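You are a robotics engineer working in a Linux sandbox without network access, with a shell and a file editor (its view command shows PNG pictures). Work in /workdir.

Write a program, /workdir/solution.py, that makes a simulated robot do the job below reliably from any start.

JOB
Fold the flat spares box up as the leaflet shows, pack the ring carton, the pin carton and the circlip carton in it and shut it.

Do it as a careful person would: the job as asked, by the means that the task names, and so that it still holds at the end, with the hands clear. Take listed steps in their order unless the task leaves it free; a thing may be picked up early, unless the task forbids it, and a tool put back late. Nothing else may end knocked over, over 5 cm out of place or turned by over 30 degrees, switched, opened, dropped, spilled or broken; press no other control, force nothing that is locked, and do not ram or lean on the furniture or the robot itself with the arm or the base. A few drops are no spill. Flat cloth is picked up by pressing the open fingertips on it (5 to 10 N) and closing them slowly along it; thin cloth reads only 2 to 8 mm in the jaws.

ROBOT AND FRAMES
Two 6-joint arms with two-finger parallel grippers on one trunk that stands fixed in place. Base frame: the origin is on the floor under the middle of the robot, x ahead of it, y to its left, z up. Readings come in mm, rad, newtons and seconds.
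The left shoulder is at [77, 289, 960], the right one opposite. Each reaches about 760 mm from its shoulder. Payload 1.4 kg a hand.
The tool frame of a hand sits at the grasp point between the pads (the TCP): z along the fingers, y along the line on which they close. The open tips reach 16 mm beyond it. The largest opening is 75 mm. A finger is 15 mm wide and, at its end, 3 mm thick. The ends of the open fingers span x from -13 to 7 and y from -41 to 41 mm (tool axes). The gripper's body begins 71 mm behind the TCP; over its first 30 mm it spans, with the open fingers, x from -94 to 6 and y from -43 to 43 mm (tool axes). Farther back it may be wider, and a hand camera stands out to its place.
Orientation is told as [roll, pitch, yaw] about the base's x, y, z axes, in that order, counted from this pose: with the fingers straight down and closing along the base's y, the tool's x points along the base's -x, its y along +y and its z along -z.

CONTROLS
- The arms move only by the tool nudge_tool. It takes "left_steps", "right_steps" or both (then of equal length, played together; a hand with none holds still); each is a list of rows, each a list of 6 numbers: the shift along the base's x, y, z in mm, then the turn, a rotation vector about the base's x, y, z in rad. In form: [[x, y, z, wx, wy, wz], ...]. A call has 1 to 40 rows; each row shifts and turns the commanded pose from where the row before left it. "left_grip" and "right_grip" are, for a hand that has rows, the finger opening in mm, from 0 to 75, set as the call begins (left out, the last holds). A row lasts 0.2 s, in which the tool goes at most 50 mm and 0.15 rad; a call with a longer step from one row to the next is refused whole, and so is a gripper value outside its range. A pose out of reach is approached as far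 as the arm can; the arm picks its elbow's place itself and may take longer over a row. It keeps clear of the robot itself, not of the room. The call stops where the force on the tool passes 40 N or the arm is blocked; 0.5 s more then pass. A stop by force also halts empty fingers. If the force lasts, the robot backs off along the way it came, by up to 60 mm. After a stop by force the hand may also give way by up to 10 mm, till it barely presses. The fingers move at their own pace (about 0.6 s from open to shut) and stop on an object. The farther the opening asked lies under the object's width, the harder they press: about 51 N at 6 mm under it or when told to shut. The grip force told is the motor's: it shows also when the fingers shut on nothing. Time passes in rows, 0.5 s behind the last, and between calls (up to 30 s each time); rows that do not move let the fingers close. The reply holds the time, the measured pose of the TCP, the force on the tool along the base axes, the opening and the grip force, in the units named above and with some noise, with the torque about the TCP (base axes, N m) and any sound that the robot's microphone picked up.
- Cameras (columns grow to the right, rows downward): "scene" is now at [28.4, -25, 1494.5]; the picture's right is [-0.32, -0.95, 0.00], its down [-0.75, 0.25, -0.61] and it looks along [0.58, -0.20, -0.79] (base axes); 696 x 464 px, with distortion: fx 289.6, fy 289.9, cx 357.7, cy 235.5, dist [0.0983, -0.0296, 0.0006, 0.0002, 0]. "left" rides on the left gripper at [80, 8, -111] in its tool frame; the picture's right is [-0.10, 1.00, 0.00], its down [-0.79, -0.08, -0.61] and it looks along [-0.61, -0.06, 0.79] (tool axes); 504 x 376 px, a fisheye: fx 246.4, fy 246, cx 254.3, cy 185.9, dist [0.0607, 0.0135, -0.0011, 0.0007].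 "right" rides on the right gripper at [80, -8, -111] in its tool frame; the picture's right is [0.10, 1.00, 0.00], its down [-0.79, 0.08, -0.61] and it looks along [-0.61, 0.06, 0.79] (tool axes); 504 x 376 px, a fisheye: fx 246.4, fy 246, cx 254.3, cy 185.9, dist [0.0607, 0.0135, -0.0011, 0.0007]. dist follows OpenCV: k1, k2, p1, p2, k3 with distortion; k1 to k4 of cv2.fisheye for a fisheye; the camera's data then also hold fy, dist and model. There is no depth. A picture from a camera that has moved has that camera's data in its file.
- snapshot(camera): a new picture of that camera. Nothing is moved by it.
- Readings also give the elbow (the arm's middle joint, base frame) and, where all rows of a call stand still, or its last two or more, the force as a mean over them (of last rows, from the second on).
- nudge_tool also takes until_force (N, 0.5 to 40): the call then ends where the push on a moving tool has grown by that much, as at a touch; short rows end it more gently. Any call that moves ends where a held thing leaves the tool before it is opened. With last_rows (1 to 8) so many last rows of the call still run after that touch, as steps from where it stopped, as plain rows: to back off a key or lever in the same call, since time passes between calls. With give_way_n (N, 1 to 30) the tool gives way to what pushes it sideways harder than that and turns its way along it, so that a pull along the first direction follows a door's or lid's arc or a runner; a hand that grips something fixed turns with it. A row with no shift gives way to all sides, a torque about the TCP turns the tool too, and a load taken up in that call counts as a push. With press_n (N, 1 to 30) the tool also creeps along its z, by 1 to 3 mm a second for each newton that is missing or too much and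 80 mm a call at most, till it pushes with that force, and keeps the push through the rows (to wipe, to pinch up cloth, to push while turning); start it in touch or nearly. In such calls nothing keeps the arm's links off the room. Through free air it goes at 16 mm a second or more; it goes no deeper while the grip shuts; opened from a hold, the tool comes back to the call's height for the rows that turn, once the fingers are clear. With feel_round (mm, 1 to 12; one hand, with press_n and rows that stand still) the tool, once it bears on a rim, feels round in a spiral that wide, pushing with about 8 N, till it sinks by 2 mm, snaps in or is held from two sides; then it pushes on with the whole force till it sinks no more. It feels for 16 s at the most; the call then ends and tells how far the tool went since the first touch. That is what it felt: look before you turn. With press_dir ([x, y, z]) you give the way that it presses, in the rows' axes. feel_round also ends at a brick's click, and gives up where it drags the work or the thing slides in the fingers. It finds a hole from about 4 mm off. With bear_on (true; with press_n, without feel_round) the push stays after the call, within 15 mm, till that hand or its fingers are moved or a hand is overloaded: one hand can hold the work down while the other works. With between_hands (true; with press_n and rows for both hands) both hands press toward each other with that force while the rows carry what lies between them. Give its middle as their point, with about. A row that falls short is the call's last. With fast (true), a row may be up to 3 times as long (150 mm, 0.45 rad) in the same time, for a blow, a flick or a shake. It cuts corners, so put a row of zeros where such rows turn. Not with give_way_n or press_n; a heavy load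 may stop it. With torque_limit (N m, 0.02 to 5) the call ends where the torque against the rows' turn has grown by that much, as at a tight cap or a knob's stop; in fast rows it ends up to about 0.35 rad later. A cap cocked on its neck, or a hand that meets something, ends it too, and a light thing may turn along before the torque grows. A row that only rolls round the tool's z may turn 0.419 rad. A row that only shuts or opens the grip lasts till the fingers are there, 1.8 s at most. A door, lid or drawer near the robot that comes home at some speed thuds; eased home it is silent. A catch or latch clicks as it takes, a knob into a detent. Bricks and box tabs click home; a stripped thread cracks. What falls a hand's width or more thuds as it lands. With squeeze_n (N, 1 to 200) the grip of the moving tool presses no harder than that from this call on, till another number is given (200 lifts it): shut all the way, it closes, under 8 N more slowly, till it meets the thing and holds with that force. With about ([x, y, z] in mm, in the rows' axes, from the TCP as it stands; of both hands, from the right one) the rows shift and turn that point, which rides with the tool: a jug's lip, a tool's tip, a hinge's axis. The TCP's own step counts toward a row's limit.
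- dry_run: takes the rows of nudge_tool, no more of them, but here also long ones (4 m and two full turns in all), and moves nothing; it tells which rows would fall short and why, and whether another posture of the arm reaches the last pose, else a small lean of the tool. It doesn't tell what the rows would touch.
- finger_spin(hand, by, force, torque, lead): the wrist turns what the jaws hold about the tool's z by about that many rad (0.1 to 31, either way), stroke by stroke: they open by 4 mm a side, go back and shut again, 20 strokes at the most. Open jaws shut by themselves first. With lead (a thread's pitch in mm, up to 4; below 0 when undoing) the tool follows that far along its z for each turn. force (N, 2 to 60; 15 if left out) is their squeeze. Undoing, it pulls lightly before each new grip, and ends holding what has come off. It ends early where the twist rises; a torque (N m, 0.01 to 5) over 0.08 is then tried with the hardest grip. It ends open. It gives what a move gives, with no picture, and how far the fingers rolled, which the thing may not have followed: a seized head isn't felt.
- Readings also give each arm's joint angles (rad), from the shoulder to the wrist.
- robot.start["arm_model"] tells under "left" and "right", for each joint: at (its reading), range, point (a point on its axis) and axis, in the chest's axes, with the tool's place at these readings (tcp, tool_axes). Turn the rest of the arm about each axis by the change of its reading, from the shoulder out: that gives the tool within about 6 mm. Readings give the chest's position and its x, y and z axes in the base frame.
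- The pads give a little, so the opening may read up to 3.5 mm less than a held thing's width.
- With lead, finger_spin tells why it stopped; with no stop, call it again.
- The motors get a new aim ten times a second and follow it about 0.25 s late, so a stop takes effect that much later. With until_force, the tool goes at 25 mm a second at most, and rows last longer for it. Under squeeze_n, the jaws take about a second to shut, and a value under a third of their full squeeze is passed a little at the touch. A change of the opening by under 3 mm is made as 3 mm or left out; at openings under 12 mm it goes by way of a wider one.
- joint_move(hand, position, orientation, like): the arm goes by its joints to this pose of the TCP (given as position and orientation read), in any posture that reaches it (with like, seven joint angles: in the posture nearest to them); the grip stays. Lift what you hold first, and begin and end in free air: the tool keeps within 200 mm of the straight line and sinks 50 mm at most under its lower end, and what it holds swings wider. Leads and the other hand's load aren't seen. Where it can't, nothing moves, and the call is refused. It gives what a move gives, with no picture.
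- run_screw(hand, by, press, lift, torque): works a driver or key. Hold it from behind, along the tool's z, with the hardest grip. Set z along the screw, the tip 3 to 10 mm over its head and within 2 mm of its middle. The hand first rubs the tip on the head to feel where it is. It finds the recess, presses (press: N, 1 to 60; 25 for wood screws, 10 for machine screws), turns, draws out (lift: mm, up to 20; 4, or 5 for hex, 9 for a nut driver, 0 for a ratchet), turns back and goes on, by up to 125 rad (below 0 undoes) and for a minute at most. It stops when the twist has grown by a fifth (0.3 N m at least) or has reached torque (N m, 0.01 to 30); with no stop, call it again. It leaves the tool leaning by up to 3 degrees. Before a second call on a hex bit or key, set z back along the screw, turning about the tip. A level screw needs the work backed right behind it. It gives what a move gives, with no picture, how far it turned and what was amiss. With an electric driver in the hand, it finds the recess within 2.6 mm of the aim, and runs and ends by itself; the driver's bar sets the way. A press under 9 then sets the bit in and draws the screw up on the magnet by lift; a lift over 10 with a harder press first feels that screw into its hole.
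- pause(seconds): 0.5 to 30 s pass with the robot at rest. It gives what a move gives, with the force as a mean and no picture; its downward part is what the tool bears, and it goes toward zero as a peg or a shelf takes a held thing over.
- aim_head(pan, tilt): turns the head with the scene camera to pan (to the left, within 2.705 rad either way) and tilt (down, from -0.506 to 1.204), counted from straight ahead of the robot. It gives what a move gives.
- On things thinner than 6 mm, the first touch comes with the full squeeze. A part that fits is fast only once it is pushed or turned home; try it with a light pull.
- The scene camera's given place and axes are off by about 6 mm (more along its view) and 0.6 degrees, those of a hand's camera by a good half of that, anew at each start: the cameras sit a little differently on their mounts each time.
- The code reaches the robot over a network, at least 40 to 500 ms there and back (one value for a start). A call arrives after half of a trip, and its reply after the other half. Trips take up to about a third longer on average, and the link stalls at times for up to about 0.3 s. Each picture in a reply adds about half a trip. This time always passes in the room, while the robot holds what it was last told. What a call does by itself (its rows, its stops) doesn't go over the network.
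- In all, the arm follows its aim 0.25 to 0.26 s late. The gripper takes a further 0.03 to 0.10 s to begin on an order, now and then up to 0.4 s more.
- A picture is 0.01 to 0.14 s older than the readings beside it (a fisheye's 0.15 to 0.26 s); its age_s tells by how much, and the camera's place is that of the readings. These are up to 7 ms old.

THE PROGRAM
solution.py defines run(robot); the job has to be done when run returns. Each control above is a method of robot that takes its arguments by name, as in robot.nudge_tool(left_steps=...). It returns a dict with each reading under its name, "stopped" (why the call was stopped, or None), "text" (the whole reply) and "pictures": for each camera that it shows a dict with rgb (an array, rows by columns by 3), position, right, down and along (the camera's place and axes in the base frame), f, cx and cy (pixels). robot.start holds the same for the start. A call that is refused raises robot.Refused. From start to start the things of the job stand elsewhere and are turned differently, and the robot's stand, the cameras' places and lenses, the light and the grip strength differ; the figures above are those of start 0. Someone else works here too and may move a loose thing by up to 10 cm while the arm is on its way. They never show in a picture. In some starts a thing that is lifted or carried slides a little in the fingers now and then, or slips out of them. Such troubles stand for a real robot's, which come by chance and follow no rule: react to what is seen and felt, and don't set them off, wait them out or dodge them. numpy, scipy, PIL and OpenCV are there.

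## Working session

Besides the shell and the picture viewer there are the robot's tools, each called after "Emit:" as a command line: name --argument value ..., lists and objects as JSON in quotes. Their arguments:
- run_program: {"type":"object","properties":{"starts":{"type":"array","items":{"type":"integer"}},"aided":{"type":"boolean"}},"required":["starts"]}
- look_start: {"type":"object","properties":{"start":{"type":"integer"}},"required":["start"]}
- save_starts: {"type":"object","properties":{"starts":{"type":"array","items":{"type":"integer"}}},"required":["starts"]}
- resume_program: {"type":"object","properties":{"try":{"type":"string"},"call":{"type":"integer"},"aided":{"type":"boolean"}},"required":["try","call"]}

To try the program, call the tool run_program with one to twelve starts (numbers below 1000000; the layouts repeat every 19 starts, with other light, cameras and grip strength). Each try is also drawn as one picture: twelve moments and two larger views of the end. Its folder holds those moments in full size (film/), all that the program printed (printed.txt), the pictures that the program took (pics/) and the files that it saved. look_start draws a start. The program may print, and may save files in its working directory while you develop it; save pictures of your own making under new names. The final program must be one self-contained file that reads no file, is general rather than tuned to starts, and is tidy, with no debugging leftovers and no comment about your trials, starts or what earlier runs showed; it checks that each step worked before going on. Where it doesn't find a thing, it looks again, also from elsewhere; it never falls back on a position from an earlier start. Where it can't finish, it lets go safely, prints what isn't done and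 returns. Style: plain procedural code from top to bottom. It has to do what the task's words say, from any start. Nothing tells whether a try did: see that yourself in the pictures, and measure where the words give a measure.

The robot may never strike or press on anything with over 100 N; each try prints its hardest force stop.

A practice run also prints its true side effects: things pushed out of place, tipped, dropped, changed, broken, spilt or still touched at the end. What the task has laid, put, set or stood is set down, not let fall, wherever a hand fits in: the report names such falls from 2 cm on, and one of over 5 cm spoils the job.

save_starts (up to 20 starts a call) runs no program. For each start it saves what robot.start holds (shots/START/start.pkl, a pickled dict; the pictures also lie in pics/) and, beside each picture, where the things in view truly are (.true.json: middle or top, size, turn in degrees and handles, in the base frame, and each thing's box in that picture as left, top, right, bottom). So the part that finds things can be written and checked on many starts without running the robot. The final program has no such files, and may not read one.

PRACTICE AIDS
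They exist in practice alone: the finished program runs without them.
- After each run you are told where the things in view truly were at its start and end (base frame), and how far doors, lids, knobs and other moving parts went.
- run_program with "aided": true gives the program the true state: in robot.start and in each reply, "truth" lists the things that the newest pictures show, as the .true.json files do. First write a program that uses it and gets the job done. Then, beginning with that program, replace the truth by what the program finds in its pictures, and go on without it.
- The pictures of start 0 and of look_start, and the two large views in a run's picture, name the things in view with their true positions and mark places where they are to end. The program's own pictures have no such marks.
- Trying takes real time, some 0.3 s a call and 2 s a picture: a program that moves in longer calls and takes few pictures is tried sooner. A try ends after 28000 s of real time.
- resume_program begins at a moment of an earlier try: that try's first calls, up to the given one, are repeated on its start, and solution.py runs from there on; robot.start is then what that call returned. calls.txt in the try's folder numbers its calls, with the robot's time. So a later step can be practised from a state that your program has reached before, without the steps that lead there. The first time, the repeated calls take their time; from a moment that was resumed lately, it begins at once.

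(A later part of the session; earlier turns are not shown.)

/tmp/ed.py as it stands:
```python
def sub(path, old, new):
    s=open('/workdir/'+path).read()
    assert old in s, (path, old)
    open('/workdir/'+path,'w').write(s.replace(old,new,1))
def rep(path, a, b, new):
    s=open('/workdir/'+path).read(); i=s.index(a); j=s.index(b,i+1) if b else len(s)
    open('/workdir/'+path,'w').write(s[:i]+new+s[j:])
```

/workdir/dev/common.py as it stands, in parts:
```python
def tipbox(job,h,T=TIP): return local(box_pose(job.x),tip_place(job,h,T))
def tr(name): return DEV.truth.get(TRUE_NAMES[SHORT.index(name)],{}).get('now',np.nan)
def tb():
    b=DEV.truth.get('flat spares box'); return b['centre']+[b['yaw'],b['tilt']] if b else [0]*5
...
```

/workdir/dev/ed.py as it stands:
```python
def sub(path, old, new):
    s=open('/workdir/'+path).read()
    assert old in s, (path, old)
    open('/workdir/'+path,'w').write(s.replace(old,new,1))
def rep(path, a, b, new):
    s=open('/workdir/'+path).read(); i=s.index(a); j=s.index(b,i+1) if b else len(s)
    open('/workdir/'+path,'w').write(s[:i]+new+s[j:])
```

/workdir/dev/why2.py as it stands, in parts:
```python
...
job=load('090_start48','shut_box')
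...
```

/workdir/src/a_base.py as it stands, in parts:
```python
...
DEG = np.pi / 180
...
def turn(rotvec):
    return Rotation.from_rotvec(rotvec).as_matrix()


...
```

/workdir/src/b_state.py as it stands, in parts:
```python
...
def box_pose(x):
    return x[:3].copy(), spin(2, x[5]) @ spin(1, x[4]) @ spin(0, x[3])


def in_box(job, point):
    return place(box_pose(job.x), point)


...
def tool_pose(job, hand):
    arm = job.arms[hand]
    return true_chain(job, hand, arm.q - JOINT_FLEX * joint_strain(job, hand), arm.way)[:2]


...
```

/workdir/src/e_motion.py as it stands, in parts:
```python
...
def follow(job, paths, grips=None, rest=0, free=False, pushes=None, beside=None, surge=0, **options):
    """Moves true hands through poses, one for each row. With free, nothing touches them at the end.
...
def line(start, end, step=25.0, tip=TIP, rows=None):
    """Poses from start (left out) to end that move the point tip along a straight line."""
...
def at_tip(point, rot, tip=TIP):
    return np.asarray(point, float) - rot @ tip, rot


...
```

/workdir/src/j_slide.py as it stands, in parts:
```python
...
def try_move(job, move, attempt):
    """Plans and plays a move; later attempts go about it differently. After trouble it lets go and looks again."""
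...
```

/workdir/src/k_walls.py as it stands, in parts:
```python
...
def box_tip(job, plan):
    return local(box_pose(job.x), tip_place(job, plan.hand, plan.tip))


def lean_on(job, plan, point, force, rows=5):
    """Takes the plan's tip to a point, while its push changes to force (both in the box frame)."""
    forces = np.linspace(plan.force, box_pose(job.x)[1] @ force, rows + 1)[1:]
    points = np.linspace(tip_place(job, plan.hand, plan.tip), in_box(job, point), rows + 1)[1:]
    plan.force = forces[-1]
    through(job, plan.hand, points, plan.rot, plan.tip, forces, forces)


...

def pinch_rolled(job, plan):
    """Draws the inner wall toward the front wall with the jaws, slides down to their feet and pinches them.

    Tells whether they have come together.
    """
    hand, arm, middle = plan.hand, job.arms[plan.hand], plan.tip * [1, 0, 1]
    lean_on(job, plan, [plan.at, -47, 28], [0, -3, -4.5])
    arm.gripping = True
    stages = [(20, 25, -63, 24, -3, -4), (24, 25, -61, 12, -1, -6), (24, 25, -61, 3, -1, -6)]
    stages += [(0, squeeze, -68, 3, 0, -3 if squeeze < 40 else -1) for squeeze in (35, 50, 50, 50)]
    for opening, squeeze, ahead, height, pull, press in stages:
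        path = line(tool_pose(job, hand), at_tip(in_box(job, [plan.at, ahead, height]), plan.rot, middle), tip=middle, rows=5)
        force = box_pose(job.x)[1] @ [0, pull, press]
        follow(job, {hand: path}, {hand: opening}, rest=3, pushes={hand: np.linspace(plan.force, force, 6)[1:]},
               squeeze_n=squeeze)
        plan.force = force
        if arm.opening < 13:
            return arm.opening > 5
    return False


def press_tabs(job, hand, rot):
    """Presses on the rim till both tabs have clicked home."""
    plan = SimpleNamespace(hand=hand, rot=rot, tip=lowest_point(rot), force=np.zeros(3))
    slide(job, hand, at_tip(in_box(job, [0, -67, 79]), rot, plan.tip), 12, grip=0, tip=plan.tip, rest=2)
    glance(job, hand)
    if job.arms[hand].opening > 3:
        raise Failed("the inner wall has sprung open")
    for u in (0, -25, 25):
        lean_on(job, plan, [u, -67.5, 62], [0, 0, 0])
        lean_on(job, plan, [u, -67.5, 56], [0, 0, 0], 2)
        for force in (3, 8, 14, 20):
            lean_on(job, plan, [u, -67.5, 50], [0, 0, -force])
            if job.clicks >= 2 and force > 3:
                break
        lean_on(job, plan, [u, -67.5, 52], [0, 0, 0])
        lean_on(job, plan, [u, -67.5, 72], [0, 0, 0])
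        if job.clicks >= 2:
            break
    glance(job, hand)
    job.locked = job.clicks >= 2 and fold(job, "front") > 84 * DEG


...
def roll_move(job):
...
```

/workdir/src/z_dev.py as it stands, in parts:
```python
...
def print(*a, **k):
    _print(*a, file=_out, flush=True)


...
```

```bash
cd /workdir; ./p "" 250
```

```text
== 108_start77
--- x at call 339, clock 797
fr 89.7 rim 69.7 in 108.2 s- 88.3 s+ 88.3 fe- 89.6 fe+ 89.6 [436.0, 136.0, 741.0, -8.0, 0] [430.8 135.  742.8   0.    0.   -7.4]
 344 r 44/44 box 436 136 y-8 (-4 -1 +0) s- 88 fe- 90 be- 74 s+ 88 be+ 80 fr 90 rim 70/78 in 108/101
       lean [  0.  -67.5  62. ] [0, 0, 0] at [ -0.7 -66.9  62.3] fr 89.7 rim 69.7 in 108.1 s- 88.3 s+ 88.3 fe- 89.6 fe+ nan
       lean [  0.  -67.5  56. ] [0, 0, 0] at [ -1.  -66.7  56.5] fr 89.7 rim 69.7 in 108.0 s- 88.3 s+ 88.3 fe- 89.6 fe+ nan
       lean [  0.  -67.5  50. ] [0, 0, -3] at [ -1.6 -67.3  51.1] fr 89.7 rim 69.9 in 107.8 s- 88.3 s+ 88.3 fe- 89.6 fe+ nan
       lean [  0.  -67.5  50. ] [0, 0, -8] at [ -2.4 -67.7  50.3] fr 89.7 rim 69.9 in 107.8 s- 88.3 s+ 88.3 fe- 89.6 fe+ nan
       lean [  0.  -67.5  50. ] [0, 0, -14] at [ -2.5 -65.8  50.3] fr 89.7 rim 70.0 in 107.6 s- 88.3 s+ 88.3 fe- 89.6 fe+ nan
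       lean [  0.  -67.5  50. ] [0, 0, -20] at [ -2.8 -66.2  50.2] fr 89.7 rim 70.1 in 107.5 s- 88.3 s+ 88.3 fe- 89.6 fe+ nan
       lean [  0.  -67.5  52. ] [0, 0, 0] at [ -0.2 -66.6  56.2] fr 89.7 rim 70.0 in 107.5 s- 88.3 s+ 88.3 fe- 89.6 fe+ nan
       lean [  0.  -67.5  72. ] [0, 0, 0] at [ -0.  -69.   71.7] fr 89.7 rim 69.9 in 107.4 s- 88.3 s+ 88.3 fe- 89.6 fe+ nan
       lean [-25.  -67.5  62. ] [0, 0, 0] at [-23.7 -67.   63. ] fr 89.7 rim 69.9 in 107.4 s- 88.3 s+ 88.3 fe- 89.6 fe+ nan
       lean [-25.  -67.5  56. ] [0, 0, 0] at [-24.2 -69.   56.5] fr 89.7 rim 69.9 in 107.3 s- 88.3 s+ 88.3 fe- 89.6 fe+ nan
       lean [-25.  -67.5  50. ] [0, 0, -3] at [-27.3 -70.7  50.3] fr 89.7 rim 69.9 in 107.3 s- 88.3 s+ 88.3 fe- 89.6 fe+ nan
       lean [-25.  -67.5  50. ] [0, 0, -8] at [-27.5 -69.3  49.8] fr 89.7 rim 69.9 in 107.2 s- 88.3 s+ 88.3 fe- 89.6 fe+ nan
       lean [-25.  -67.5  50. ] [0, 0, -14] at [-28.  -69.5  49.2] fr 89.7 rim 70.0 in 107.1 s- 88.3 s+ 88.3 fe- 89.6 fe+ nan
       lean [-25.  -67.5  50. ] [0, 0, -20] at [-28.4 -69.1  49.2] fr 89.6 rim 70.0 in 107.0 s- 88.3 s+ 88.3 fe- 89.6 fe+ nan
       lean [-25.  -67.5  52. ] [0, 0, 0] at [-26.1 -70.6  50.6] fr 89.6 rim 70.0 in 107.0 s- 88.3 s+ 88.3 fe- 89.6 fe+ nan
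       lean [-25.  -67.5  72. ] [0, 0, 0] at [-24.6 -69.3  70.9] fr 89.6 rim 70.0 in 106.9 s- 88.3 s+ 88.3 fe- 89.6 fe+ nan
       lean [ 25.  -67.5  62. ] [0, 0, 0] at [ 23.1 -68.7  59.3] fr 89.6 rim 70.0 in 106.8 s- 88.3 s+ 88.3 fe- 89.6 fe+ nan
       lean [ 25.  -67.5  56. ] [0, 0, 0] at [ 21.9 -70.3  53.1] fr 89.6 rim 70.0 in 106.8 s- 88.3 s+ 88.3 fe- 89.6 fe+ nan
       lean [ 25.  -67.5  50. ] [0, 0, -3] at [ 22.6 -68.7  50.9] fr 89.6 rim 70.0 in 106.7 s- 88.3 s+ 88.3 fe- 89.6 fe+ nan
       lean [ 25.  -67.5  50. ] [0, 0, -8] at [ 22.2 -67.7  50.7] fr 89.6 rim 70.1 in 106.6 s- 88.3 s+ 88.3 fe- 89.6 fe+ nan
       lean [ 25.  -67.5  50. ] [0, 0, -14] at [ 21.2 -67.4  50.3] fr 89.6 rim 70.1 in 106.5 s- 88.3 s+ 88.3 fe- 89.6 fe+ nan
       lean [ 25.  -67.5  50. ] [0, 0, -20] at [ 21.  -67.3  50.2] fr 89.6 rim 70.1 in 106.4 s- 88.3 s+ 88.3 fe- 89.6 fe+ nan
       lean [ 25.  -67.5  52. ] [0, 0, 0] at [ 23.2 -69.2  51.8] fr 89.6 rim 70.1 in 106.4 s- 88.3 s+ 88.3 fe- 89.6 fe+ nan
       lean [ 25.  -67.5  72. ] [0, 0, 0] at [ 26.8 -67.2  77.7] fr 89.6 rim 70.1 in 106.4 s- 88.3 s+ 88.3 fe- 89.6 fe+ nan
 369 r 44/45 box 436 136 y-8 (-4 -1 +0) rim 70/78
fr 89.6 rim 70.1 in 106.4 s- 88.3 s+ 88.3 fe- 89.6 fe+ nan False
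Traceback (most recent call last):
  File "solution.py", line 3206, in run
  File "solution.py", line 3282, in x
RuntimeError: stop
--- fail at call 369, clock 842
```

View /workdir/pic.png

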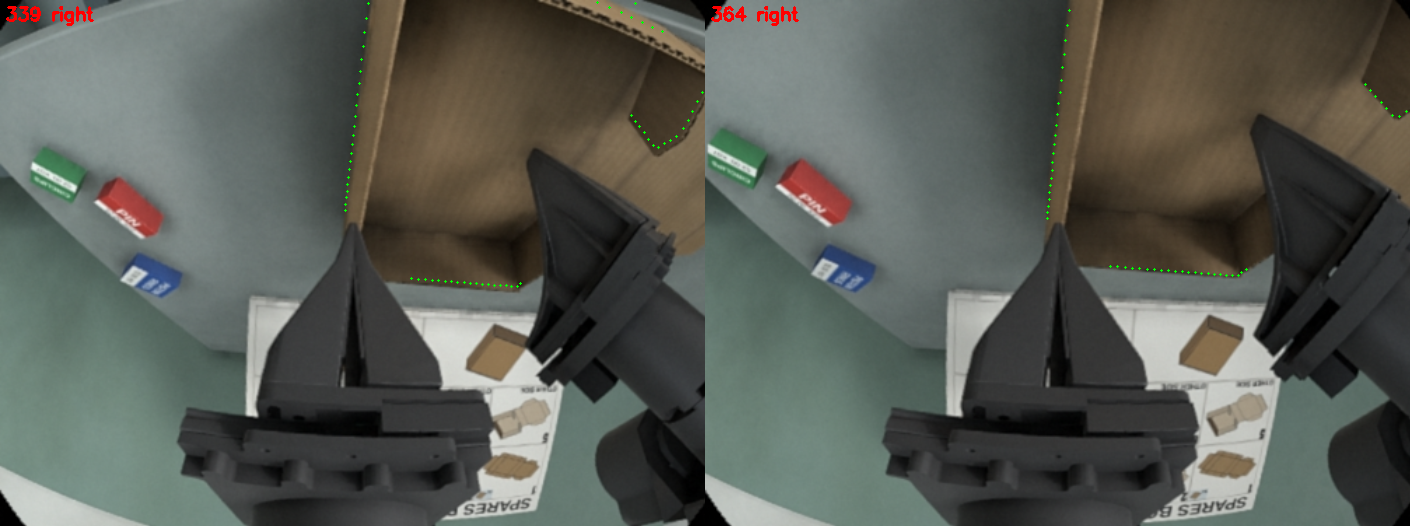

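```bash
cd /workdir; python3 - <<'EOF'
exec(open('/workdir/dev/ed.py').read())
rep('src/k_walls.py','def pinch_rolled','def press_tabs','''def move_jaws(job, plan, opening, squeeze, point, force):
    """Takes the middle between the fingertips to a point while its push changes to force (both in the box frame)."""
    hand, middle = plan.hand, plan.tip * [1, 0, 1]
    path = line(tool_pose(job, hand), at_tip(in_box(job, point), plan.rot, middle), tip=middle, rows=5)
    forces = np.linspace(plan.force, box_pose(job.x)[1] @ force, 6)[1:]
    plan.force = forces[-1]
    follow(job, {hand: path}, {hand: opening}, rest=3, pushes={hand: forces}, squeeze_n=squeeze)
    return job.arms[hand].opening


def pinch_rolled(job, plan):
    """Pinches the inner wall against the front wall, then drags it down so that its tabs enter their slots.

    Tells whether the walls have come together.
    """
    lean_on(job, plan, [plan.at, -47, 28], [0, -3, -4.5])
    job.arms[plan.hand].gripping = True
    move_jaws(job, plan, 20, 25, [plan.at, -63, 26], [0, -3, -4])
    move_jaws(job, plan, 24, 25, [plan.at, -61, 18], [0, -1, -5])
    for squeeze, height in ((25, 16), (35, 12), (50, 8), (50, 3)):
        opening = move_jaws(job, plan, 0, squeeze, [plan.at, -68, height], [0, 0, -3])
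        if opening < 13:
            break
    if not 5 < opening < 13:
        return False
    for squeeze, press in ((14, 12), (11, 22), (9, 22), (7, 22)):
        move_jaws(job, plan, 0, squeeze, [plan.at, -68, max(box_tip(job, plan)[2] - 4, 1)], [0, 0, -press])
        if job.clicks >= 2 or box_tip(job, plan)[2] < 5:
            break
    move_jaws(job, plan, 0, squeeze, [plan.at, -68, box_tip(job, plan)[2]], [0, 0, -3])
    return True


''')
EOF
cat > dev/roll2.py <<'EOF'
def allt(): return ' '.join('%s %.1f'%(k,tr(k)) for k in ('fr','rim','in'))
_mj=move_jaws
def move_jaws(job,plan,*a):
    r=_mj(job,plan,*a); print('   jaws',a,'w %.1f g %.0f'%(r,job.reply[plan.hand+'_grip_force']),tipbox(job,plan.hand,plan.tip*[1,0,1]),allt(),'Fz %.0f'%job.reply[plan.hand+'_wrist_force'][2]); return r
_oj=open_jaws
def open_jaws(job,hand,opening):
    _oj(job,hand,opening); print('   after open',allt())
_pt=press_tabs
def press_tabs(job,hand,rot):
    print('   after stand off',allt()); _pt(job,hand,rot); print('   after press',allt(),job.locked)
    raise RuntimeError('stop')
EOF
./build.py roll2 103_start77 299
```

```text
resume 103_start77 call 299
```

Emit:
resume_program --try "103_start77" --call 299 --aided true

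```text
start 77: the program ran to its end; ended at 796 s after 44 calls; force stops 0; side effects: kit box is still touched; picture: runs/109_start77/film.png
truly, at the start (base frame, mm): flat spares box middle [490.0, 120.0, 741.0], turned 4.0 degrees; ring carton middle [612.0, -178.0, 749.0], turned -52.0 degrees; flat spares box inside top [490.0, 122.0, 743.0], turned 4.0 degrees; pin carton middle [485.0, -88.0, 750.0], turned 15.0 degrees; circlip carton middle [445.0, -173.0, 749.0], turned -140.0 degrees; flat spares box left side middle [370.0, 112.0, 741.0], turned to 0.0 degrees (shut 90.0, open 0.0); flat spares box left back ear middle [364.0, 207.0, 741.0], turned to 0.0 degrees (shut 90.0, open 0.0); flat spares box left front ear middle [376.0, 15.0, 741.0], turned to -0.0 degrees (shut 90.0, open 0.0); flat spares box left lid wing middle [368.0, 302.0, 741.0], turned to 0.0 degrees (shut 90.0, open 0.0); flat spares box back wall middle [484.0, 216.0, 741.0], turned to -0.0 degrees (shut 90.0, open 0.0); flat spares box front wall middle [497.0, 25.0, 741.0], turned to -0.0 degrees (shut 90.0, open 0.0); flat spares box wall top middle [498.0, -3.0, 741.0], turned to -0.0 degrees (shut 90.0, open 0.0); flat spares box inner wall middle [500.0, -30.0, 741.0], turned to -0.0 degrees (shut 90.0, open 0.0); flat spares box lid middle [478.0, 306.0, 741.0], turned to 0.0 degrees (shut 90.0, open 0.0); flat spares box right side middle [611.0, 128.0, 741.0], turned to 0.0 degrees (shut 90.0, open 0.0); flat spares box right back ear middle [604.0, 223.0, 741.0], turned to 0.0 degrees (shut 90.0, open 0.0)
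truly, at the end (base frame, mm): flat spares box middle [436.0, 137.0, 741.0], turned -8.0 degrees; ring carton middle [612.0, -178.0, 749.0], turned -52.0 degrees; flat spares box inside top [437.0, 138.0, 743.0], turned -8.0 degrees; pin carton middle [490.0, -124.0, 750.0], turned 17.0 degrees; circlip carton middle [445.0, -173.0, 749.0], turned -140.0 degrees; flat spares box wall top middle [427.0, 69.0, 790.0], turned to 80.7 degrees (shut 90.0, open 0.0); flat spares box back wall middle [450.0, 231.0, 742.0], turned to 0.0 degrees (shut 90.0, open 0.0); flat spares box inner wall middle [427.0, 72.0, 767.0], turned to 98.3 degrees (shut 90.0, open 0.0); flat spares box front wall middle [426.0, 65.0, 766.0], turned to 89.5 degrees (shut 90.0, open 0.0); flat spares box left back ear middle [376.0, 221.0, 766.0], turned to 74.3 degrees (shut 90.0, open 0.0); flat spares box right back ear middle [516.0, 199.0, 766.0], turned to 80.0 degrees (shut 90.0, open 0.0); flat spares box left front ear middle [360.0, 78.0, 766.0], turned to 89.6 degrees (shut 90.0, open 0.0); flat spares box right front ear middle [494.0, 59.0, 766.0], turned to 89.6 degrees (shut 90.0, open 0.0); flat spares box left side middle [340.0, 150.0, 766.0], turned to 88.8 degrees (shut 90.0, open 0.0); flat spares box right side middle [532.0, 123.0, 766.0], turned to 88.8 degrees (shut 90.0, open 0.0); flat spares box lid middle [462.0, 321.0, 742.0], turned to -0.0 degrees (shut 90.0, open 0.0)
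truly, parts that move: flat spares box left side turns from 90 (shut) to 0 (open) degrees: 0 at the start, 0 to 132.7 on the way, 88.8 at the end; flat spares box left back ear turns from 90 (shut) to 0 (open) degrees: 0 at the start, 0 to 129.2 on the way, 74.3 at the end; flat spares box left front ear turns from 90 (shut) to 0 (open) degrees: -0 at the start, -0 to 129.3 on the way, 89.6 at the end; flat spares box left lid wing turns from 90 (shut) to 0 (open) degrees: 0 at the start, 0 to 0 on the way, 0 at the end; flat spares box back wall turns from 90 (shut) to 0 (open) degrees: -0 at the start, -0.5 to 0.1 on the way, 0 at the end; flat spares box front wall turns from 90 (shut) to 0 (open) degrees: -0 at the start, -0 to 99.5 on the way, 89.5 at the end; flat spares box wall top turns from 90 (shut) to 0 (open) degrees: -0 at the start, -0 to 96.5 on the way, 80.7 at the end; flat spares box inner wall turns from 90 (shut) to 0 (open) degrees: -0 at the start, -1.4 to 108.1 on the way, 98.3 at the end
```

```bash
cd /workdir; ./p "" 250
```

```text
== 109_start77
--- lock_front at call 299, clock 709
 299 >> roll inner: r 0.4/0.8 at 0 z [ 38.  -0. -92.] hold [ 0. 40.] [0. 0. 0.] var 0.0 1s
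 301 r 60/74 box 437 137 y-8 (-6 -2 +0) s- 73/76 fe- 74/77 be- 74 s+ 75 fe+ 76 be+ 80 fr 34 rim 12/10
       pushed 98% 9.0 N  fe- 129 s+ 72 fe+ 130 fr 100 rim 51 in 11
   jaws (20, 25, [0, -63, 26], [0, -3, -4]) w 21.2 g 16 [ -1.2 -63.8  15.4] fr 88.8 rim 91.9 in 69.0 Fz 3
   jaws (24, 25, [0, -61, 18], [0, -1, -5]) w 24.1 g 1 [ -2.4 -62.6  10.3] fr 88.8 rim 91.7 in 69.2 Fz 4
   jaws (0, 25, [0, -68, 16], [0, 0, -3]) w 8.8 g 29 [ -3.4 -68.1  10.9] fr 89.9 rim 72.1 in 108.1 Fz 0
   jaws (0, 14, [0, -68, np.float64(7.1134326046845935)], [0, 0, -12]) w 8.7 g 30 [ -4.9 -67.5  10. ] fr 89.9 rim 72.8 in 107.5 Fz 16
   jaws (0, 11, [0, -68, np.float64(6.103958125418048)], [0, 0, -22]) w 8.7 g 29 [ -5.1 -65.8  10.3] fr 89.9 rim 72.9 in 107.3 Fz 19
   jaws (0, 9, [0, -68, np.float64(6.536584273476819)], [0, 0, -22]) w 8.7 g 29 [ -5.1 -65.7  10.1] fr 89.8 rim 73.0 in 107.2 Fz 19
   jaws (0, 7, [0, -68, np.float64(6.358755275411456)], [0, 0, -22]) w 8.7 g 30 [ -5.2 -66.1   9.9] fr 89.8 rim 73.1 in 107.2 Fz 19
   jaws (0, 7, [0, -68, np.float64(10.18851002339854)], [0, 0, -3]) w 8.8 g 29 [ -4.  -67.9  10.5] fr 89.8 rim 73.2 in 107.0 Fz 5
   after open fr 89.6 rim 74.4 in 104.5
   after stand off fr 89.6 rim 74.8 in 104.1
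 336 r 46/49 box 436 137 y-8 (-4 -2 +0) s- 88 fe- 90 s+ 88 fe+ 90 fr 90 rim 75/78 in 104/101
   [339] heard: click, click
 343 r 40/41 box 436 137 y-8 (-3 -2 +0) rim 81/78 in 98/101
   after press fr 89.5 rim 80.7 in 98.3 True
Traceback (most recent call last):
  File "solution.py", line 3267, in try_move
  File "solution.py", line 2219, in try_move
  File "solution.py", line 2482, in roll_over
  File "solution.py", line 3295, in press_tabs
RuntimeError: stop
--- fail at call 343, clock 796
```

```bash
cd /workdir; python3 - <<'EOF'
exec(open('/workdir/dev/ed.py').read())
rep('src/k_walls.py','    move_jaws(job, plan, 20, 25,','def press_tabs','''    move_jaws(job, plan, 22, 25, [plan.at, -63, 28], [0, -3, -3])
    move_jaws(job, plan, 8.5, 200, [plan.at, -68, 24], [0, 0, -2])
    for press in (8, 14, 20, 24):
        opening = move_jaws(job, plan, 8.5, 200, [plan.at, -68, max(box_tip(job, plan)[2] - 4, 1)], [0, 0, -press])
        if job.clicks >= 2 or box_tip(job, plan)[2] < 5:
            break
    move_jaws(job, plan, 8.5, 200, [plan.at, -68, box_tip(job, plan)[2]], [0, 0, -3])
    return 5 < opening < 13


''')
EOF
./build.py roll2 103_start77 299
```

```text
resume 103_start77 call 299
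```

Emit:
resume_program --try "103_start77" --call 299 --aided true

```text
start 77: the program ran to its end; ended at 908 s after 94 calls; force stops 0; side effects: kit box is still touched; picture: runs/110_start77/film.png
truly, at the start (base frame, mm): flat spares box middle [490.0, 120.0, 741.0], turned 4.0 degrees; ring carton middle [612.0, -178.0, 749.0], turned -52.0 degrees; flat spares box inside top [490.0, 122.0, 743.0], turned 4.0 degrees; pin carton middle [485.0, -88.0, 750.0], turned 15.0 degrees; circlip carton middle [445.0, -173.0, 749.0], turned -140.0 degrees; flat spares box left side middle [370.0, 112.0, 741.0], turned to 0.0 degrees (shut 90.0, open 0.0); flat spares box left back ear middle [364.0, 207.0, 741.0], turned to 0.0 degrees (shut 90.0, open 0.0); flat spares box left front ear middle [376.0, 15.0, 741.0], turned to -0.0 degrees (shut 90.0, open 0.0); flat spares box left lid wing middle [368.0, 302.0, 741.0], turned to 0.0 degrees (shut 90.0, open 0.0); flat spares box back wall middle [484.0, 216.0, 741.0], turned to -0.0 degrees (shut 90.0, open 0.0); flat spares box front wall middle [497.0, 25.0, 741.0], turned to -0.0 degrees (shut 90.0, open 0.0); flat spares box wall top middle [498.0, -3.0, 741.0], turned to -0.0 degrees (shut 90.0, open 0.0); flat spares box inner wall middle [500.0, -30.0, 741.0], turned to -0.0 degrees (shut 90.0, open 0.0); flat spares box lid middle [478.0, 306.0, 741.0], turned to 0.0 degrees (shut 90.0, open 0.0); flat spares box right side middle [611.0, 128.0, 741.0], turned to 0.0 degrees (shut 90.0, open 0.0); flat spares box right back ear middle [604.0, 223.0, 741.0], turned to 0.0 degrees (shut 90.0, open 0.0)
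truly, at the end (base frame, mm): flat spares box middle [437.0, 136.0, 741.0], turned -8.0 degrees; ring carton middle [612.0, -178.0, 749.0], turned -52.0 degrees; flat spares box inside top [437.0, 138.0, 743.0], turned -8.0 degrees; pin carton middle [490.0, -124.0, 750.0], turned 17.0 degrees; circlip carton middle [445.0, -173.0, 749.0], turned -140.0 degrees; flat spares box wall top middle [428.0, 68.0, 790.0], turned to 80.5 degrees (shut 90.0, open 0.0); flat spares box back wall middle [450.0, 231.0, 742.0], turned to 0.0 degrees (shut 90.0, open 0.0); flat spares box inner wall middle [428.0, 72.0, 767.0], turned to 98.5 degrees (shut 90.0, open 0.0); flat spares box front wall middle [428.0, 65.0, 766.0], turned to 89.5 degrees (shut 90.0, open 0.0); flat spares box left back ear middle [377.0, 220.0, 766.0], turned to 74.3 degrees (shut 90.0, open 0.0); flat spares box left front ear middle [361.0, 77.0, 766.0], turned to 89.6 degrees (shut 90.0, open 0.0); flat spares box right back ear middle [516.0, 199.0, 766.0], turned to 80.0 degrees (shut 90.0, open 0.0); flat spares box left side middle [341.0, 149.0, 766.0], turned to 88.7 degrees (shut 90.0, open 0.0); flat spares box right side middle [533.0, 123.0, 766.0], turned to 88.7 degrees (shut 90.0, open 0.0); flat spares box right front ear middle [495.0, 59.0, 766.0], turned to 89.6 degrees (shut 90.0, open 0.0); flat spares box lid middle [462.0, 321.0, 742.0], turned to -0.0 degrees (shut 90.0, open 0.0)
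truly, parts that move: flat spares box left side turns from 90 (shut) to 0 (open) degrees: 0 at the start, 0 to 90.3 on the way, 88.7 at the end; flat spares box left back ear turns from 90 (shut) to 0 (open) degrees: 0 at the start, 0 to 74.3 on the way, 74.3 at the end; flat spares box left front ear turns from 90 (shut) to 0 (open) degrees: -0 at the start, -0 to 128.6 on the way, 89.6 at the end; flat spares box left lid wing turns from 90 (shut) to 0 (open) degrees: 0 at the start, 0 to 0 on the way, 0 at the end; flat spares box back wall turns from 90 (shut) to 0 (open) degrees: -0 at the start, -0.3 to -0 on the way, 0 at the end; flat spares box front wall turns from 90 (shut) to 0 (open) degrees: -0 at the start, -0 to 99.7 on the way, 89.5 at the end; flat spares box wall top turns from 90 (shut) to 0 (open) degrees: -0 at the start, -0 to 97.2 on the way, 80.5 at the end; flat spares box inner wall turns from 90 (shut) to 0 (open) degrees: -0 at the start, -0 to 112.1 on the way, 98.5 at the end
```

```bash
cd /workdir; ./p "" 250
```

```text
== 110_start77
--- lock_front at call 299, clock 709
 299 >> roll inner: r 0.4/0.8 at 0 z [ 38.  -0. -92.] hold [ 0. 40.] [0. 0. 0.] var 0.0 1s
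 301 r 60/74 box 437 137 y-8 (-6 -2 +1) s- 73/76 fe- 74/77 be- 74 s+ 75 fe+ 76 be+ 80 fr 34 rim 12/9
       pushed 97% 8.3 N  fe- 129 s+ 71 fe+ 129 fr 100 rim 50 in 11
   jaws (22, 25, [0, -63, 28], [0, -3, -3]) w 25.7 g 2 [ -0.8 -66.2  20.5] fr 88.7 rim 96.3 in 62.3 Fz 2
   [326] stopped in row 7 (right hand): the held thing left the tool; the commanded pose is now the measured one
   jaws (8.5, 200, [0, -68, 24], [0, 0, -2]) w 8.5 g 57 [ -2.7 -67.2  21. ] fr 90.1 rim 68.5 in 111.5 Fz 2
   jaws (8.5, 200, [0, -68, np.float64(16.898927625728334)], [0, 0, -8]) w 8.5 g 58 [ -3.7 -67.7  19.7] fr 90.0 rim 67.9 in 112.1 Fz 7
   jaws (8.5, 200, [0, -68, np.float64(16.026354659624804)], [0, 0, -14]) w 8.5 g 57 [ -4.6 -66.2  20.1] fr 90.1 rim 68.6 in 111.4 Fz 18
   jaws (8.5, 200, [0, -68, np.float64(16.104245023748938)], [0, 0, -20]) w 8.5 g 57 [ -4.6 -66.1  20. ] fr 90.0 rim 68.6 in 111.5 Fz 21
   jaws (8.5, 200, [0, -68, np.float64(16.12500518454863)], [0, 0, -24]) w 8.5 g 57 [ -4.6 -66.1  20. ] fr 90.0 rim 68.4 in 111.6 Fz 21
   jaws (8.5, 200, [0, -68, np.float64(20.182120115872166)], [0, 0, -3]) w 8.5 g 57 [ -2.5 -67.6  20.5] fr 90.2 rim 68.6 in 111.4 Fz 5
   after open fr 58.0 rim 50.9 in 61.0
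   after stand off fr 57.9 rim 50.9 in 60.9
 337 !! the box does not look as it should  s- 85 fe- 84 s+ 85 fe+ 84 fr 58 in 61
 337 r 65/80 box 437 137 y-8 (-6 -2 +1) fr 58/90MISS rim 51/78MISS in 61/101MISS
 345 A 240/275 box 437 137 y-8 (-4 -3 +1) fe- 84/91 in 61/51
 345 >> roll inner: r 0.5/1.4 at 12 z [ 38.  -0. -92.] hold [ 0. 40.] [ 23. -55. -80.] var 0.5 1s
 349 r 56/65 box 437 137 y-8 (-4 -3 +1) fe- 84/91 fe+ 84/92 rim 51/63MISS in 61/50
       pushed 26% 3.4 N  fe- 105 fe+ 104 fr 75
   jaws (22, 25, [12, -63, 28], [0, -3, -3]) w 33.1 g 18 [ 11.6 -66.5  41.3] fr 77.2 rim 23.6 in 102.0 Fz 10
   jaws (8.5, 200, [12, -68, 24], [0, 0, -2]) w 9.4 g 6 [ 10.2 -67.1  30.4] fr 89.9 rim 74.2 in 105.4 Fz 8
   jaws (8.5, 200, [12, -68, np.float64(26.383117667242814)], [0, 0, -8]) w 9.6 g 6 [ 10.1 -67.2  23.3] fr 89.7 rim 76.1 in 103.9 Fz 11
   jaws (8.5, 200, [12, -68, np.float64(19.501598760696922)], [0, 0, -14]) w 9.4 g 6 [  8.3 -66.9   2.7] fr 89.6 rim 79.5 in 100.9 Fz 10
   jaws (8.5, 200, [12, -68, np.float64(2.7356286896488338)], [0, 0, -3]) w 9.4 g 5 [  9.9 -68.3   2.3] fr 89.6 rim 79.5 in 100.9 Fz 0
   after open fr 89.5 rim 78.2 in 100.8
   after stand off fr 89.5 rim 78.2 in 100.8
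 377 r 42/44 box 437 136 y-8 (-4 -2 +1) s- 89 fe- 90 s+ 89 fe+ 90 fr 90 rim 78 in 101
   [390] heard: click, click
 393 r 70/75 box 437 136 y-8 (-3 -2 +1)
   after press fr 89.5 rim 80.5 in 98.5 True
Traceback (most recent call last):
  File "solution.py", line 3261, in try_move
  File "solution.py", line 2219, in try_move
  File "solution.py", line 2476, in roll_over
  File "solution.py", line 3289, in press_tabs
RuntimeError: stop
--- fail at call 393, clock 908
```

```bash
cd /workdir; python3 - <<'EOF'
exec(open('/workdir/dev/ed.py').read())
rep('src/k_walls.py','    move_jaws(job, plan, 22, 25,','def press_tabs','''    move_jaws(job, plan, 22, 25, [plan.at, -63, 28], [0, -3, -3])
    move_jaws(job, plan, 0, 9, [plan.at, -68, 24], [0, 0, -2])
    for press in (8, 14, 20, 24):
        opening = move_jaws(job, plan, 0, 9, [plan.at, -68, max(box_tip(job, plan)[2] - 4, 1)], [0, 0, -press])
        if job.clicks >= 2 or box_tip(job, plan)[2] < 5:
            break
    move_jaws(job, plan, 0, 9, [plan.at, -68, box_tip(job, plan)[2]], [0, 0, -3])
    return 5 < opening < 13


''')
EOF
sed -i 's/print(.   jaws.,a,/print("   jaws",a[:2],np.array(a[2]),a[3],/' dev/roll2.py
./build.py roll2 103_start77 299
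```

```text
resume 103_start77 call 299
```

Emit:
resume_program --try "103_start77" --call 299 --aided true

```text
start 77: the program ran to its end; ended at 1264 s after 211 calls; force stops 0; side effects: none; picture: runs/111_start77/film.png
truly, at the start (base frame, mm): flat spares box middle [490.0, 120.0, 741.0], turned 4.0 degrees; ring carton middle [612.0, -178.0, 749.0], turned -52.0 degrees; flat spares box inside top [490.0, 122.0, 743.0], turned 4.0 degrees; pin carton middle [485.0, -88.0, 750.0], turned 15.0 degrees; circlip carton middle [445.0, -173.0, 749.0], turned -140.0 degrees; flat spares box left side middle [370.0, 112.0, 741.0], turned to 0.0 degrees (shut 90.0, open 0.0); flat spares box left back ear middle [364.0, 207.0, 741.0], turned to 0.0 degrees (shut 90.0, open 0.0); flat spares box left front ear middle [376.0, 15.0, 741.0], turned to -0.0 degrees (shut 90.0, open 0.0); flat spares box left lid wing middle [368.0, 302.0, 741.0], turned to 0.0 degrees (shut 90.0, open 0.0); flat spares box back wall middle [484.0, 216.0, 741.0], turned to -0.0 degrees (shut 90.0, open 0.0); flat spares box front wall middle [497.0, 25.0, 741.0], turned to -0.0 degrees (shut 90.0, open 0.0); flat spares box wall top middle [498.0, -3.0, 741.0], turned to -0.0 degrees (shut 90.0, open 0.0); flat spares box inner wall middle [500.0, -30.0, 741.0], turned to -0.0 degrees (shut 90.0, open 0.0); flat spares box lid middle [478.0, 306.0, 741.0], turned to 0.0 degrees (shut 90.0, open 0.0); flat spares box right side middle [611.0, 128.0, 741.0], turned to 0.0 degrees (shut 90.0, open 0.0); flat spares box right back ear middle [604.0, 223.0, 741.0], turned to 0.0 degrees (shut 90.0, open 0.0)
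truly, at the end (base frame, mm): flat spares box middle [430.0, 119.0, 742.0], turned -5.0 degrees; ring carton middle [612.0, -178.0, 749.0], turned -52.0 degrees; flat spares box inside top [430.0, 121.0, 743.0], turned -5.0 degrees; pin carton middle [490.0, -124.0, 750.0], turned 17.0 degrees; circlip carton middle [445.0, -173.0, 749.0], turned -140.0 degrees; flat spares box left lid wing middle [337.0, 318.0, 742.0], turned to 0.0 degrees (shut 90.0, open 0.0); flat spares box left back ear middle [363.0, 201.0, 769.0], turned to 74.0 degrees (shut 90.0, open 0.0); flat spares box lid flap middle [454.0, 390.0, 742.0], turned to 0.0 degrees (shut 90.0, open 0.0); flat spares box lid middle [447.0, 305.0, 741.0], turned to -0.0 degrees (shut 90.0, open 0.0); flat spares box back wall middle [438.0, 214.0, 742.0], turned to -0.0 degrees (shut 90.0, open 0.0); flat spares box left side middle [330.0, 128.0, 765.0], turned to 82.4 degrees (shut 90.0, open 0.0); flat spares box right back ear middle [509.0, 185.0, 769.0], turned to 79.8 degrees (shut 90.0, open 0.0); flat spares box right lid wing middle [556.0, 297.0, 742.0], turned to 0.6 degrees (shut 90.0, open 0.0); flat spares box left front ear middle [352.0, 54.0, 769.0], turned to 82.9 degrees (shut 90.0, open 0.0); flat spares box inner wall middle [423.0, 47.0, 794.0], turned to 53.7 degrees (shut 90.0, open 0.0); flat spares box right side middle [529.0, 110.0, 765.0], turned to 82.4 degrees (shut 90.0, open 0.0)
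truly, parts that move: flat spares box left side turns from 90 (shut) to 0 (open) degrees: 0 at the start, 0 to 92.2 on the way, 82.4 at the end; flat spares box left back ear turns from 90 (shut) to 0 (open) degrees: 0 at the start, 0 to 74.3 on the way, 74 at the end; flat spares box left front ear turns from 90 (shut) to 0 (open) degrees: -0 at the start, -0 to 127.9 on the way, 82.9 at the end; flat spares box left lid wing turns from 90 (shut) to 0 (open) degrees: 0 at the start, 0 to 0 on the way, 0 at the end; flat spares box back wall turns from 90 (shut) to 0 (open) degrees: -0 at the start, -0 to -0 on the way, -0 at the end; flat spares box front wall turns from 90 (shut) to 0 (open) degrees: -0 at the start, -0 to 99.2 on the way, 57.3 at the end; flat spares box wall top turns from 90 (shut) to 0 (open) degrees: -0 at the start, -0 to 98.7 on the way, 53.7 at the end; flat spares box inner wall turns from 90 (shut) to 0 (open) degrees: -0 at the start, -0 to 97 on the way, 53.7 at the end
```

```bash
cd /workdir; ./p "" 250 | grep -v File
```

```text
== 111_start77
--- lock_front at call 299, clock 709
 299 >> roll inner: r 0.4/0.8 at 0 z [ 38.  -0. -92.] hold [ 0. 40.] [0. 0. 0.] var 0.0 1s
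 301 r 61/75 box 437 137 y-8 (-6 -2 +1) s- 73/76 fe- 74/77 be- 74 s+ 75 fe+ 76 be+ 80 fr 34 rim 12/9
       pushed 97% 9.0 N  fe- 128 s+ 72 fe+ 128 fr 99 rim 51 in 11
   jaws (22, 25) [  0 -63  28] [0, -3, -3] w 30.2 g 0 [ -3.  -67.3  17.4] fr 88.7 rim 94.9 in 64.7 Fz 1
   jaws (0, 9) [  0 -68  24] [0, 0, -2] w 20.7 g 7 [ -4.6 -62.9  18.1] fr 88.7 rim 94.2 in 65.7 Fz -2
   jaws (0, 9) [  0.  -68.   14.8] [0, 0, -8] w 20.5 g 7 [ -5.8 -61.6  16.9] fr 88.7 rim 94.3 in 65.7 Fz 13
   jaws (0, 9) [  0.  -68.   13.7] [0, 0, -14] w 20.8 g 7 [ -6.2 -60.7  16.3] fr 88.7 rim 94.3 in 65.7 Fz 16
   jaws (0, 9) [  0. -68.  13.] [0, 0, -20] w 21.1 g 9 [ -6.  -60.1  15.8] fr 88.7 rim 94.3 in 65.7 Fz 18
   jaws (0, 9) [  0.  -68.   12.6] [0, 0, -24] w 21.1 g 8 [ -5.5 -59.8  15.7] fr 88.7 rim 94.2 in 65.7 Fz 18
   jaws (0, 9) [  0.  -68.   16.6] [0, 0, -3] w 21.1 g 9 [ -4.8 -61.3  15.5] fr 88.7 rim 94.1 in 65.9 Fz 3
   after open fr 85.6 rim 80.5 in 49.5
 339 !! the inner wall was not caught  s- 89 fe- 89 s+ 89 fe+ 89 fr 86 rim 80 in 50
 347 A 257/298 box 436 138 y-8 (-5 -3 +0) s- 78/83 fe- 80/62MISS rim 57/61 in 38/34
 347 >> roll inner: r 0.6/1.4 at -12 z [ 38.  -0. -92.] hold [ 0. 40.] [ 36. -58. -74.] var 0.5 1s
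 353 r 74/101 68/88 80/89 box 436 138 y-8 (-5 -3 +0) fe- 80/63MISS s+ 78 fe+ 80/59MISS fr 56
       pushed 92% 8.4 N  s- 88 fe- 126 s+ 88 fe+ 125 fr 92
   jaws (22, 25) [-12 -63  28] [0, -3, -3] w 27.4 g 2 [-20.4 -68.1  13. ] fr 88.7 rim 90.3 in 71.3 Fz 0
   jaws (0, 9) [-12 -68  24] [0, 0, -2] w 20.9 g 8 [-21.8 -65.5  13.8] fr 88.7 rim 88.9 in 73.4 Fz -3
   jaws (0, 9) [-12. -68.  10.] [0, 0, -8] w 20.8 g 7 [-22.9 -65.1  12.4] fr 88.7 rim 88.9 in 73.5 Fz 11
   jaws (0, 9) [-12.  -68.    8.5] [0, 0, -14] w 21.1 g 8 [-23.6 -64.7  11. ] fr 88.7 rim 88.8 in 73.6 Fz 18
   jaws (0, 9) [-12.  -68.    7.3] [0, 0, -20] w 21.4 g 10 [-23.6 -63.5   9.7] fr 88.7 rim 88.6 in 73.9 Fz 20
   jaws (0, 9) [-12.  -68.    5.8] [0, 0, -24] w 21.4 g 10 [-22.9 -62.9   9.4] fr 88.7 rim 88.3 in 74.5 Fz 20
   jaws (0, 9) [-12.  -68.    9.8] [0, 0, -3] w 21.4 g 11 [-21.7 -64.7   9.2] fr 88.7 rim 87.9 in 75.0 Fz 7
   after open fr 56.5 rim 56.9 in 43.0
 374 !! the inner wall was not caught  s- 78 fe- 80 s+ 78 fe+ 80 fr 56 in 43
 384 A 243/287 box 435 136 y-7 (-4 -3 -0) fe- 80/63MISS
 384 >> roll inner: r 1.2/2.1 at 0 z [ 38.  -0. -92.] hold [ 0. 40.] [ 22. -56. -80.] var 1.0 1s
 388 r 57/74 box 435 135 y-7 (-4 -3 -0) fe- 80/64MISS fe+ 80/59MISS
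       pushed 86% 8.9 N  s- 88 fe- 124 s+ 88 fe+ 124 fr 89
   jaws (22, 25) [  0 -63  28] [0, -3, -3] w 22.0 g 2 [-10.2 -70.3   6.5] fr 88.6 rim 82.4 in 83.2 Fz -0
   jaws (0, 9) [  0 -68  24] [0, 0, -2] w 20.2 g 7 [-11.4 -69.4   6.9] fr 88.7 rim 80.4 in 86.3 Fz -4
   jaws (0, 9) [  0.  -68.    2.4] [0, 0, -8] w 20.0 g 6 [-12.  -68.8   1.8] fr 88.7 rim 80.3 in 86.6 Fz 14
   jaws (0, 9) [  0.  -68.    1.6] [0, 0, -3] w 20.2 g 6 [-11.5 -69.6   1.5] fr 88.7 rim 80.3 in 86.7 Fz 6
   after open fr 88.6 rim 81.2 in 84.5
 405 !! the inner wall was not caught  fe- 90 fe+ 90 rim 81 in 84
 415 A 247/287 box 433 130 y-7 (-4 -3 +0) s- 81/86 fe- 82/64MISS s+ 81 in 49/41
 415 >> roll inner: r 1.8/2.7 at 0 z [ 38.  -0. -92.] hold [ 0. 40.] [ 33. -59. -74.] var 1.5 1s
 419 r 61/80 box 433 130 y-7 (-4 -3 +0) fe- 82/65MISS fe+ 82/60MISS fr 56 rim 55/64 in 49/40
       pushed 89% 8.7 N  s- 92 fe- 124 s+ 92 fe+ 124 fr 89
   jaws (22, 25) [  0 -63  28] [0, -3, -3] w 22.0 g 1 [-10.9 -70.8   8.8] fr 88.7 rim 80.4 in 86.3 Fz 0
   jaws (0, 9) [  0 -68  24] [0, 0, -2] w 19.0 g 5 [-12.4 -69.3   9.5] fr 88.7 rim 79.3 in 88.2 Fz -5
   jaws (0, 9) [  0.  -68.    5.2] [0, 0, -8] w 17.3 g 6 [-13.1 -69.9   6.9] fr 89.4 rim 75.0 in 94.4 Fz 11
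   jaws (0, 9) [  0.  -68.    2.6] [0, 0, -14] w 17.6 g 9 [-13.4 -69.    0.8] fr 89.5 rim 74.5 in 95.1 Fz 17
   jaws (0, 9) [  0.  -68.    0.5] [0, 0, -3] w 17.6 g 8 [-12.  -69.5   1.7] fr 89.5 rim 74.6 in 95.1 Fz 7
   after open fr 88.8 rim 76.7 in 92.0
 438 !! the inner wall was not caught  s- 88 fe- 90 s+ 88 fe+ 90 rim 77 in 92
 446 A 245/287 box 432 125 y-6 (-5 -3 +0) s- 82/87 fe- 83/64MISS s+ 82 in 53/45
 446 >> roll inner: r 1.9/2.9 at 12 z [ 38.  -0. -92.] hold [ 0. 40.] [ 19. -57. -80.] var 2.0 1s
 450 r 70/88 box 432 124 y-6 (-5 -3 +0) fe- 83/65MISS fe+ 83/59MISS fr 57 rim 54/63 in 53/43
       pushed 70% 8.5 N  s- 90 fe- 116 s+ 90 fe+ 116 fr 83
   jaws (22, 25) [ 12 -63  28] [0, -3, -3] w 33.7 g 10 [ 11.1 -65.3  39.6] fr 78.3 rim 33.7 in 93.5 Fz 8
   jaws (0, 9) [ 12 -68  24] [0, 0, -2] w 30.3 g 12 [  9.2 -65.3  39.7] fr 79.7 rim 31.7 in 97.0 Fz 14
   jaws (0, 9) [ 12.  -68.   35.9] [0, 0, -8] w 29.9 g 10 [  9.6 -63.8  39.1] fr 79.9 rim 36.0 in 93.2 Fz 10
   jaws (0, 9) [ 12.  -68.   35.5] [0, 0, -14] w 29.5 g 7 [  8.3 -63.5  37.8] fr 80.7 rim 37.9 in 92.7 Fz 15
   jaws (0, 9) [ 12.  -68.   34.4] [0, 0, -20] w 16.2 g 8 [ -0.4 -63.5   1.3] fr 89.0 rim 74.2 in 96.7 Fz 7
   jaws (0, 9) [ 12. -68.   2.] [0, 0, -3] w 16.2 g 6 [  0.1 -64.8   1.5] fr 89.0 rim 74.0 in 97.0 Fz 2
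   after open fr 86.9 rim 72.0 in 70.7
 470 !! the inner wall was not caught  fe- 89 fe+ 89 fr 87 rim 72 in 71
 478 A 241/283 box 432 124 y-6 (-5 -3 +0) s- 82/88 fe- 83/63MISS s+ 82 in 54/46
 478 >> roll inner: r 0.6/1.5 at -12 z [ 38.  -0. -92.] hold [ 0. 40.] [ 31. -60. -74.] var 2.5 1s
 482 r 76/95 box 432 124 y-6 (-5 -3 -0) fe- 83/63MISS fe+ 83/71MISS fr 57 rim 54/63 in 54/45
       pushed 72% 9.0 N  s- 92 fe- 111 s+ 92 fe+ 111 fr 81 rim 59
   jaws (22, 25) [-12 -63  28] [0, -3, -3] w 22.2 g 2 [-22.  -73.6  10.6] fr 88.9 rim 75.6 in 94.2 Fz 0
   jaws (0, 9) [-12 -68  24] [0, 0, -2] w 16.6 g 7 [-22.9 -70.7  10.9] fr 88.9 rim 75.4 in 94.6 Fz -2
   jaws (0, 9) [-12.  -68.    6.4] [0, 0, -8] w 16.6 g 7 [-23.9 -70.4   8.6] fr 88.9 rim 75.3 in 94.8 Fz 12
   jaws (0, 9) [-12.  -68.    4.1] [0, 0, -14] w 17.2 g 10 [-24.2 -69.6   2.8] fr 89.5 rim 74.0 in 96.2 Fz 16
   jaws (0, 9) [-12.  -68.    2.3] [0, 0, -3] w 16.9 g 7 [-22.8 -69.7   2. ] fr 89.3 rim 74.1 in 96.3 Fz 8
   after open fr 88.9 rim 75.2 in 94.8
 502 !! the inner wall was not caught  s- 88 fe- 90 s+ 88 fe+ 90 fr 89 rim 75 in 95
 510 A 246/282 box 430 119 y-5 (-5 -2 -0) s- 82/87 fe- 83/63MISS s+ 82 in 54/45
 510 !! the inner wall's tabs have not clicked home 
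Traceback (most recent call last):
<run_path>.Failed: the inner wall's tabs have not clicked home
--- fail at call 510, clock 1263
```

```bash
cd /workdir; python3 - <<'EOF'
exec(open('/workdir/dev/ed.py').read())
rep('src/k_walls.py','def move_jaws','def press_tabs','''def move_jaws(job, plan, opening, squeeze, point, force, tilt=0):
    """Takes the middle between the fingertips to a point while its push changes to force (both in the box frame).

    The hand ends tilted into the box by tilt (degrees). Returns the opening.
    """
    hand, middle, axes = plan.hand, plan.tip * [1, 0, 1], box_pose(job.x)[1]
    goal = at_tip(in_box(job, point), turn(-tilt * DEG * axes[:, 0]) @ plan.rot, middle)
    forces = np.linspace(plan.force, axes @ force, 6)[1:]
    plan.force = forces[-1]
    follow(job, {hand: line(tool_pose(job, hand), goal, tip=middle, rows=5)}, {hand: opening}, rest=3,
           pushes={hand: forces}, squeeze_n=squeeze)
    return job.arms[hand].opening


def pinch_rolled(job, plan):
    """Pinches the inner wall against the front wall, then rocks the hand so that it drags the tabs into their slots.

    Tells whether the walls have come together.
    """
    lean_on(job, plan, [plan.at, -47, 28], [0, -3, -4.5])
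    job.arms[plan.hand].gripping = True
    move_jaws(job, plan, 20, 25, [plan.at, -63, 24], [0, -3, -4])
    move_jaws(job, plan, 24, 25, [plan.at, -61, 14], [0, -1, -6])
    for squeeze, height in ((30, 10), (40, 3), (50, 3), (50, 3)):
        opening = move_jaws(job, plan, 0, squeeze, [plan.at, -68, height], [0, 0, -4])
        if opening < 13:
            break
    if not 5 < opening < 13:
        return False
    for tilt in (5, 10, 15, 20):
        move_jaws(job, plan, 0, squeeze, [plan.at, -68, box_tip(job, plan)[2]], [0, 0, -8], tilt)
        if job.clicks >= 2:
            break
    return True


''')
EOF
cat > dev/roll2.py <<'EOF'
def allt(): return ' '.join('%s %.1f'%(k,tr(k)) for k in ('fr','rim','in'))
_mj=move_jaws
def move_jaws(job,plan,*a):
    r=_mj(job,plan,*a); z=box_pose(job.x)[1].T@tool_pose(job,plan.hand)[1][:,1]
    print('   jaws',a[:2],np.array(a[2]),*a[3:],'w %.1f g %.0f'%(r,job.reply[plan.hand+'_grip_force']),tipbox(job,plan.hand,plan.tip*[1,0,1]),allt(),'Fz %.0f tilt %.1f box %s'%(job.reply[plan.hand+'_wrist_force'][2],-np.arctan(z[2]/z[1])/DEG,tb()[2:])); return r
_oj=open_jaws
def open_jaws(job,hand,opening):
    _oj(job,hand,opening); print('   after open',allt())
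_pt=press_tabs
def press_tabs(job,hand,rot):
    print('   after stand off',allt()); _pt(job,hand,rot); print('   after press',allt(),job.locked)
def lock_front(job):
    job.clicks=0; try_move(job,roll_move(job),0); raise RuntimeError('stop')
DEV_STEPS=[('lock_front',lock_front)]
EOF
./build.py roll2 103_start77 299
```

```text
resume 103_start77 call 299
```

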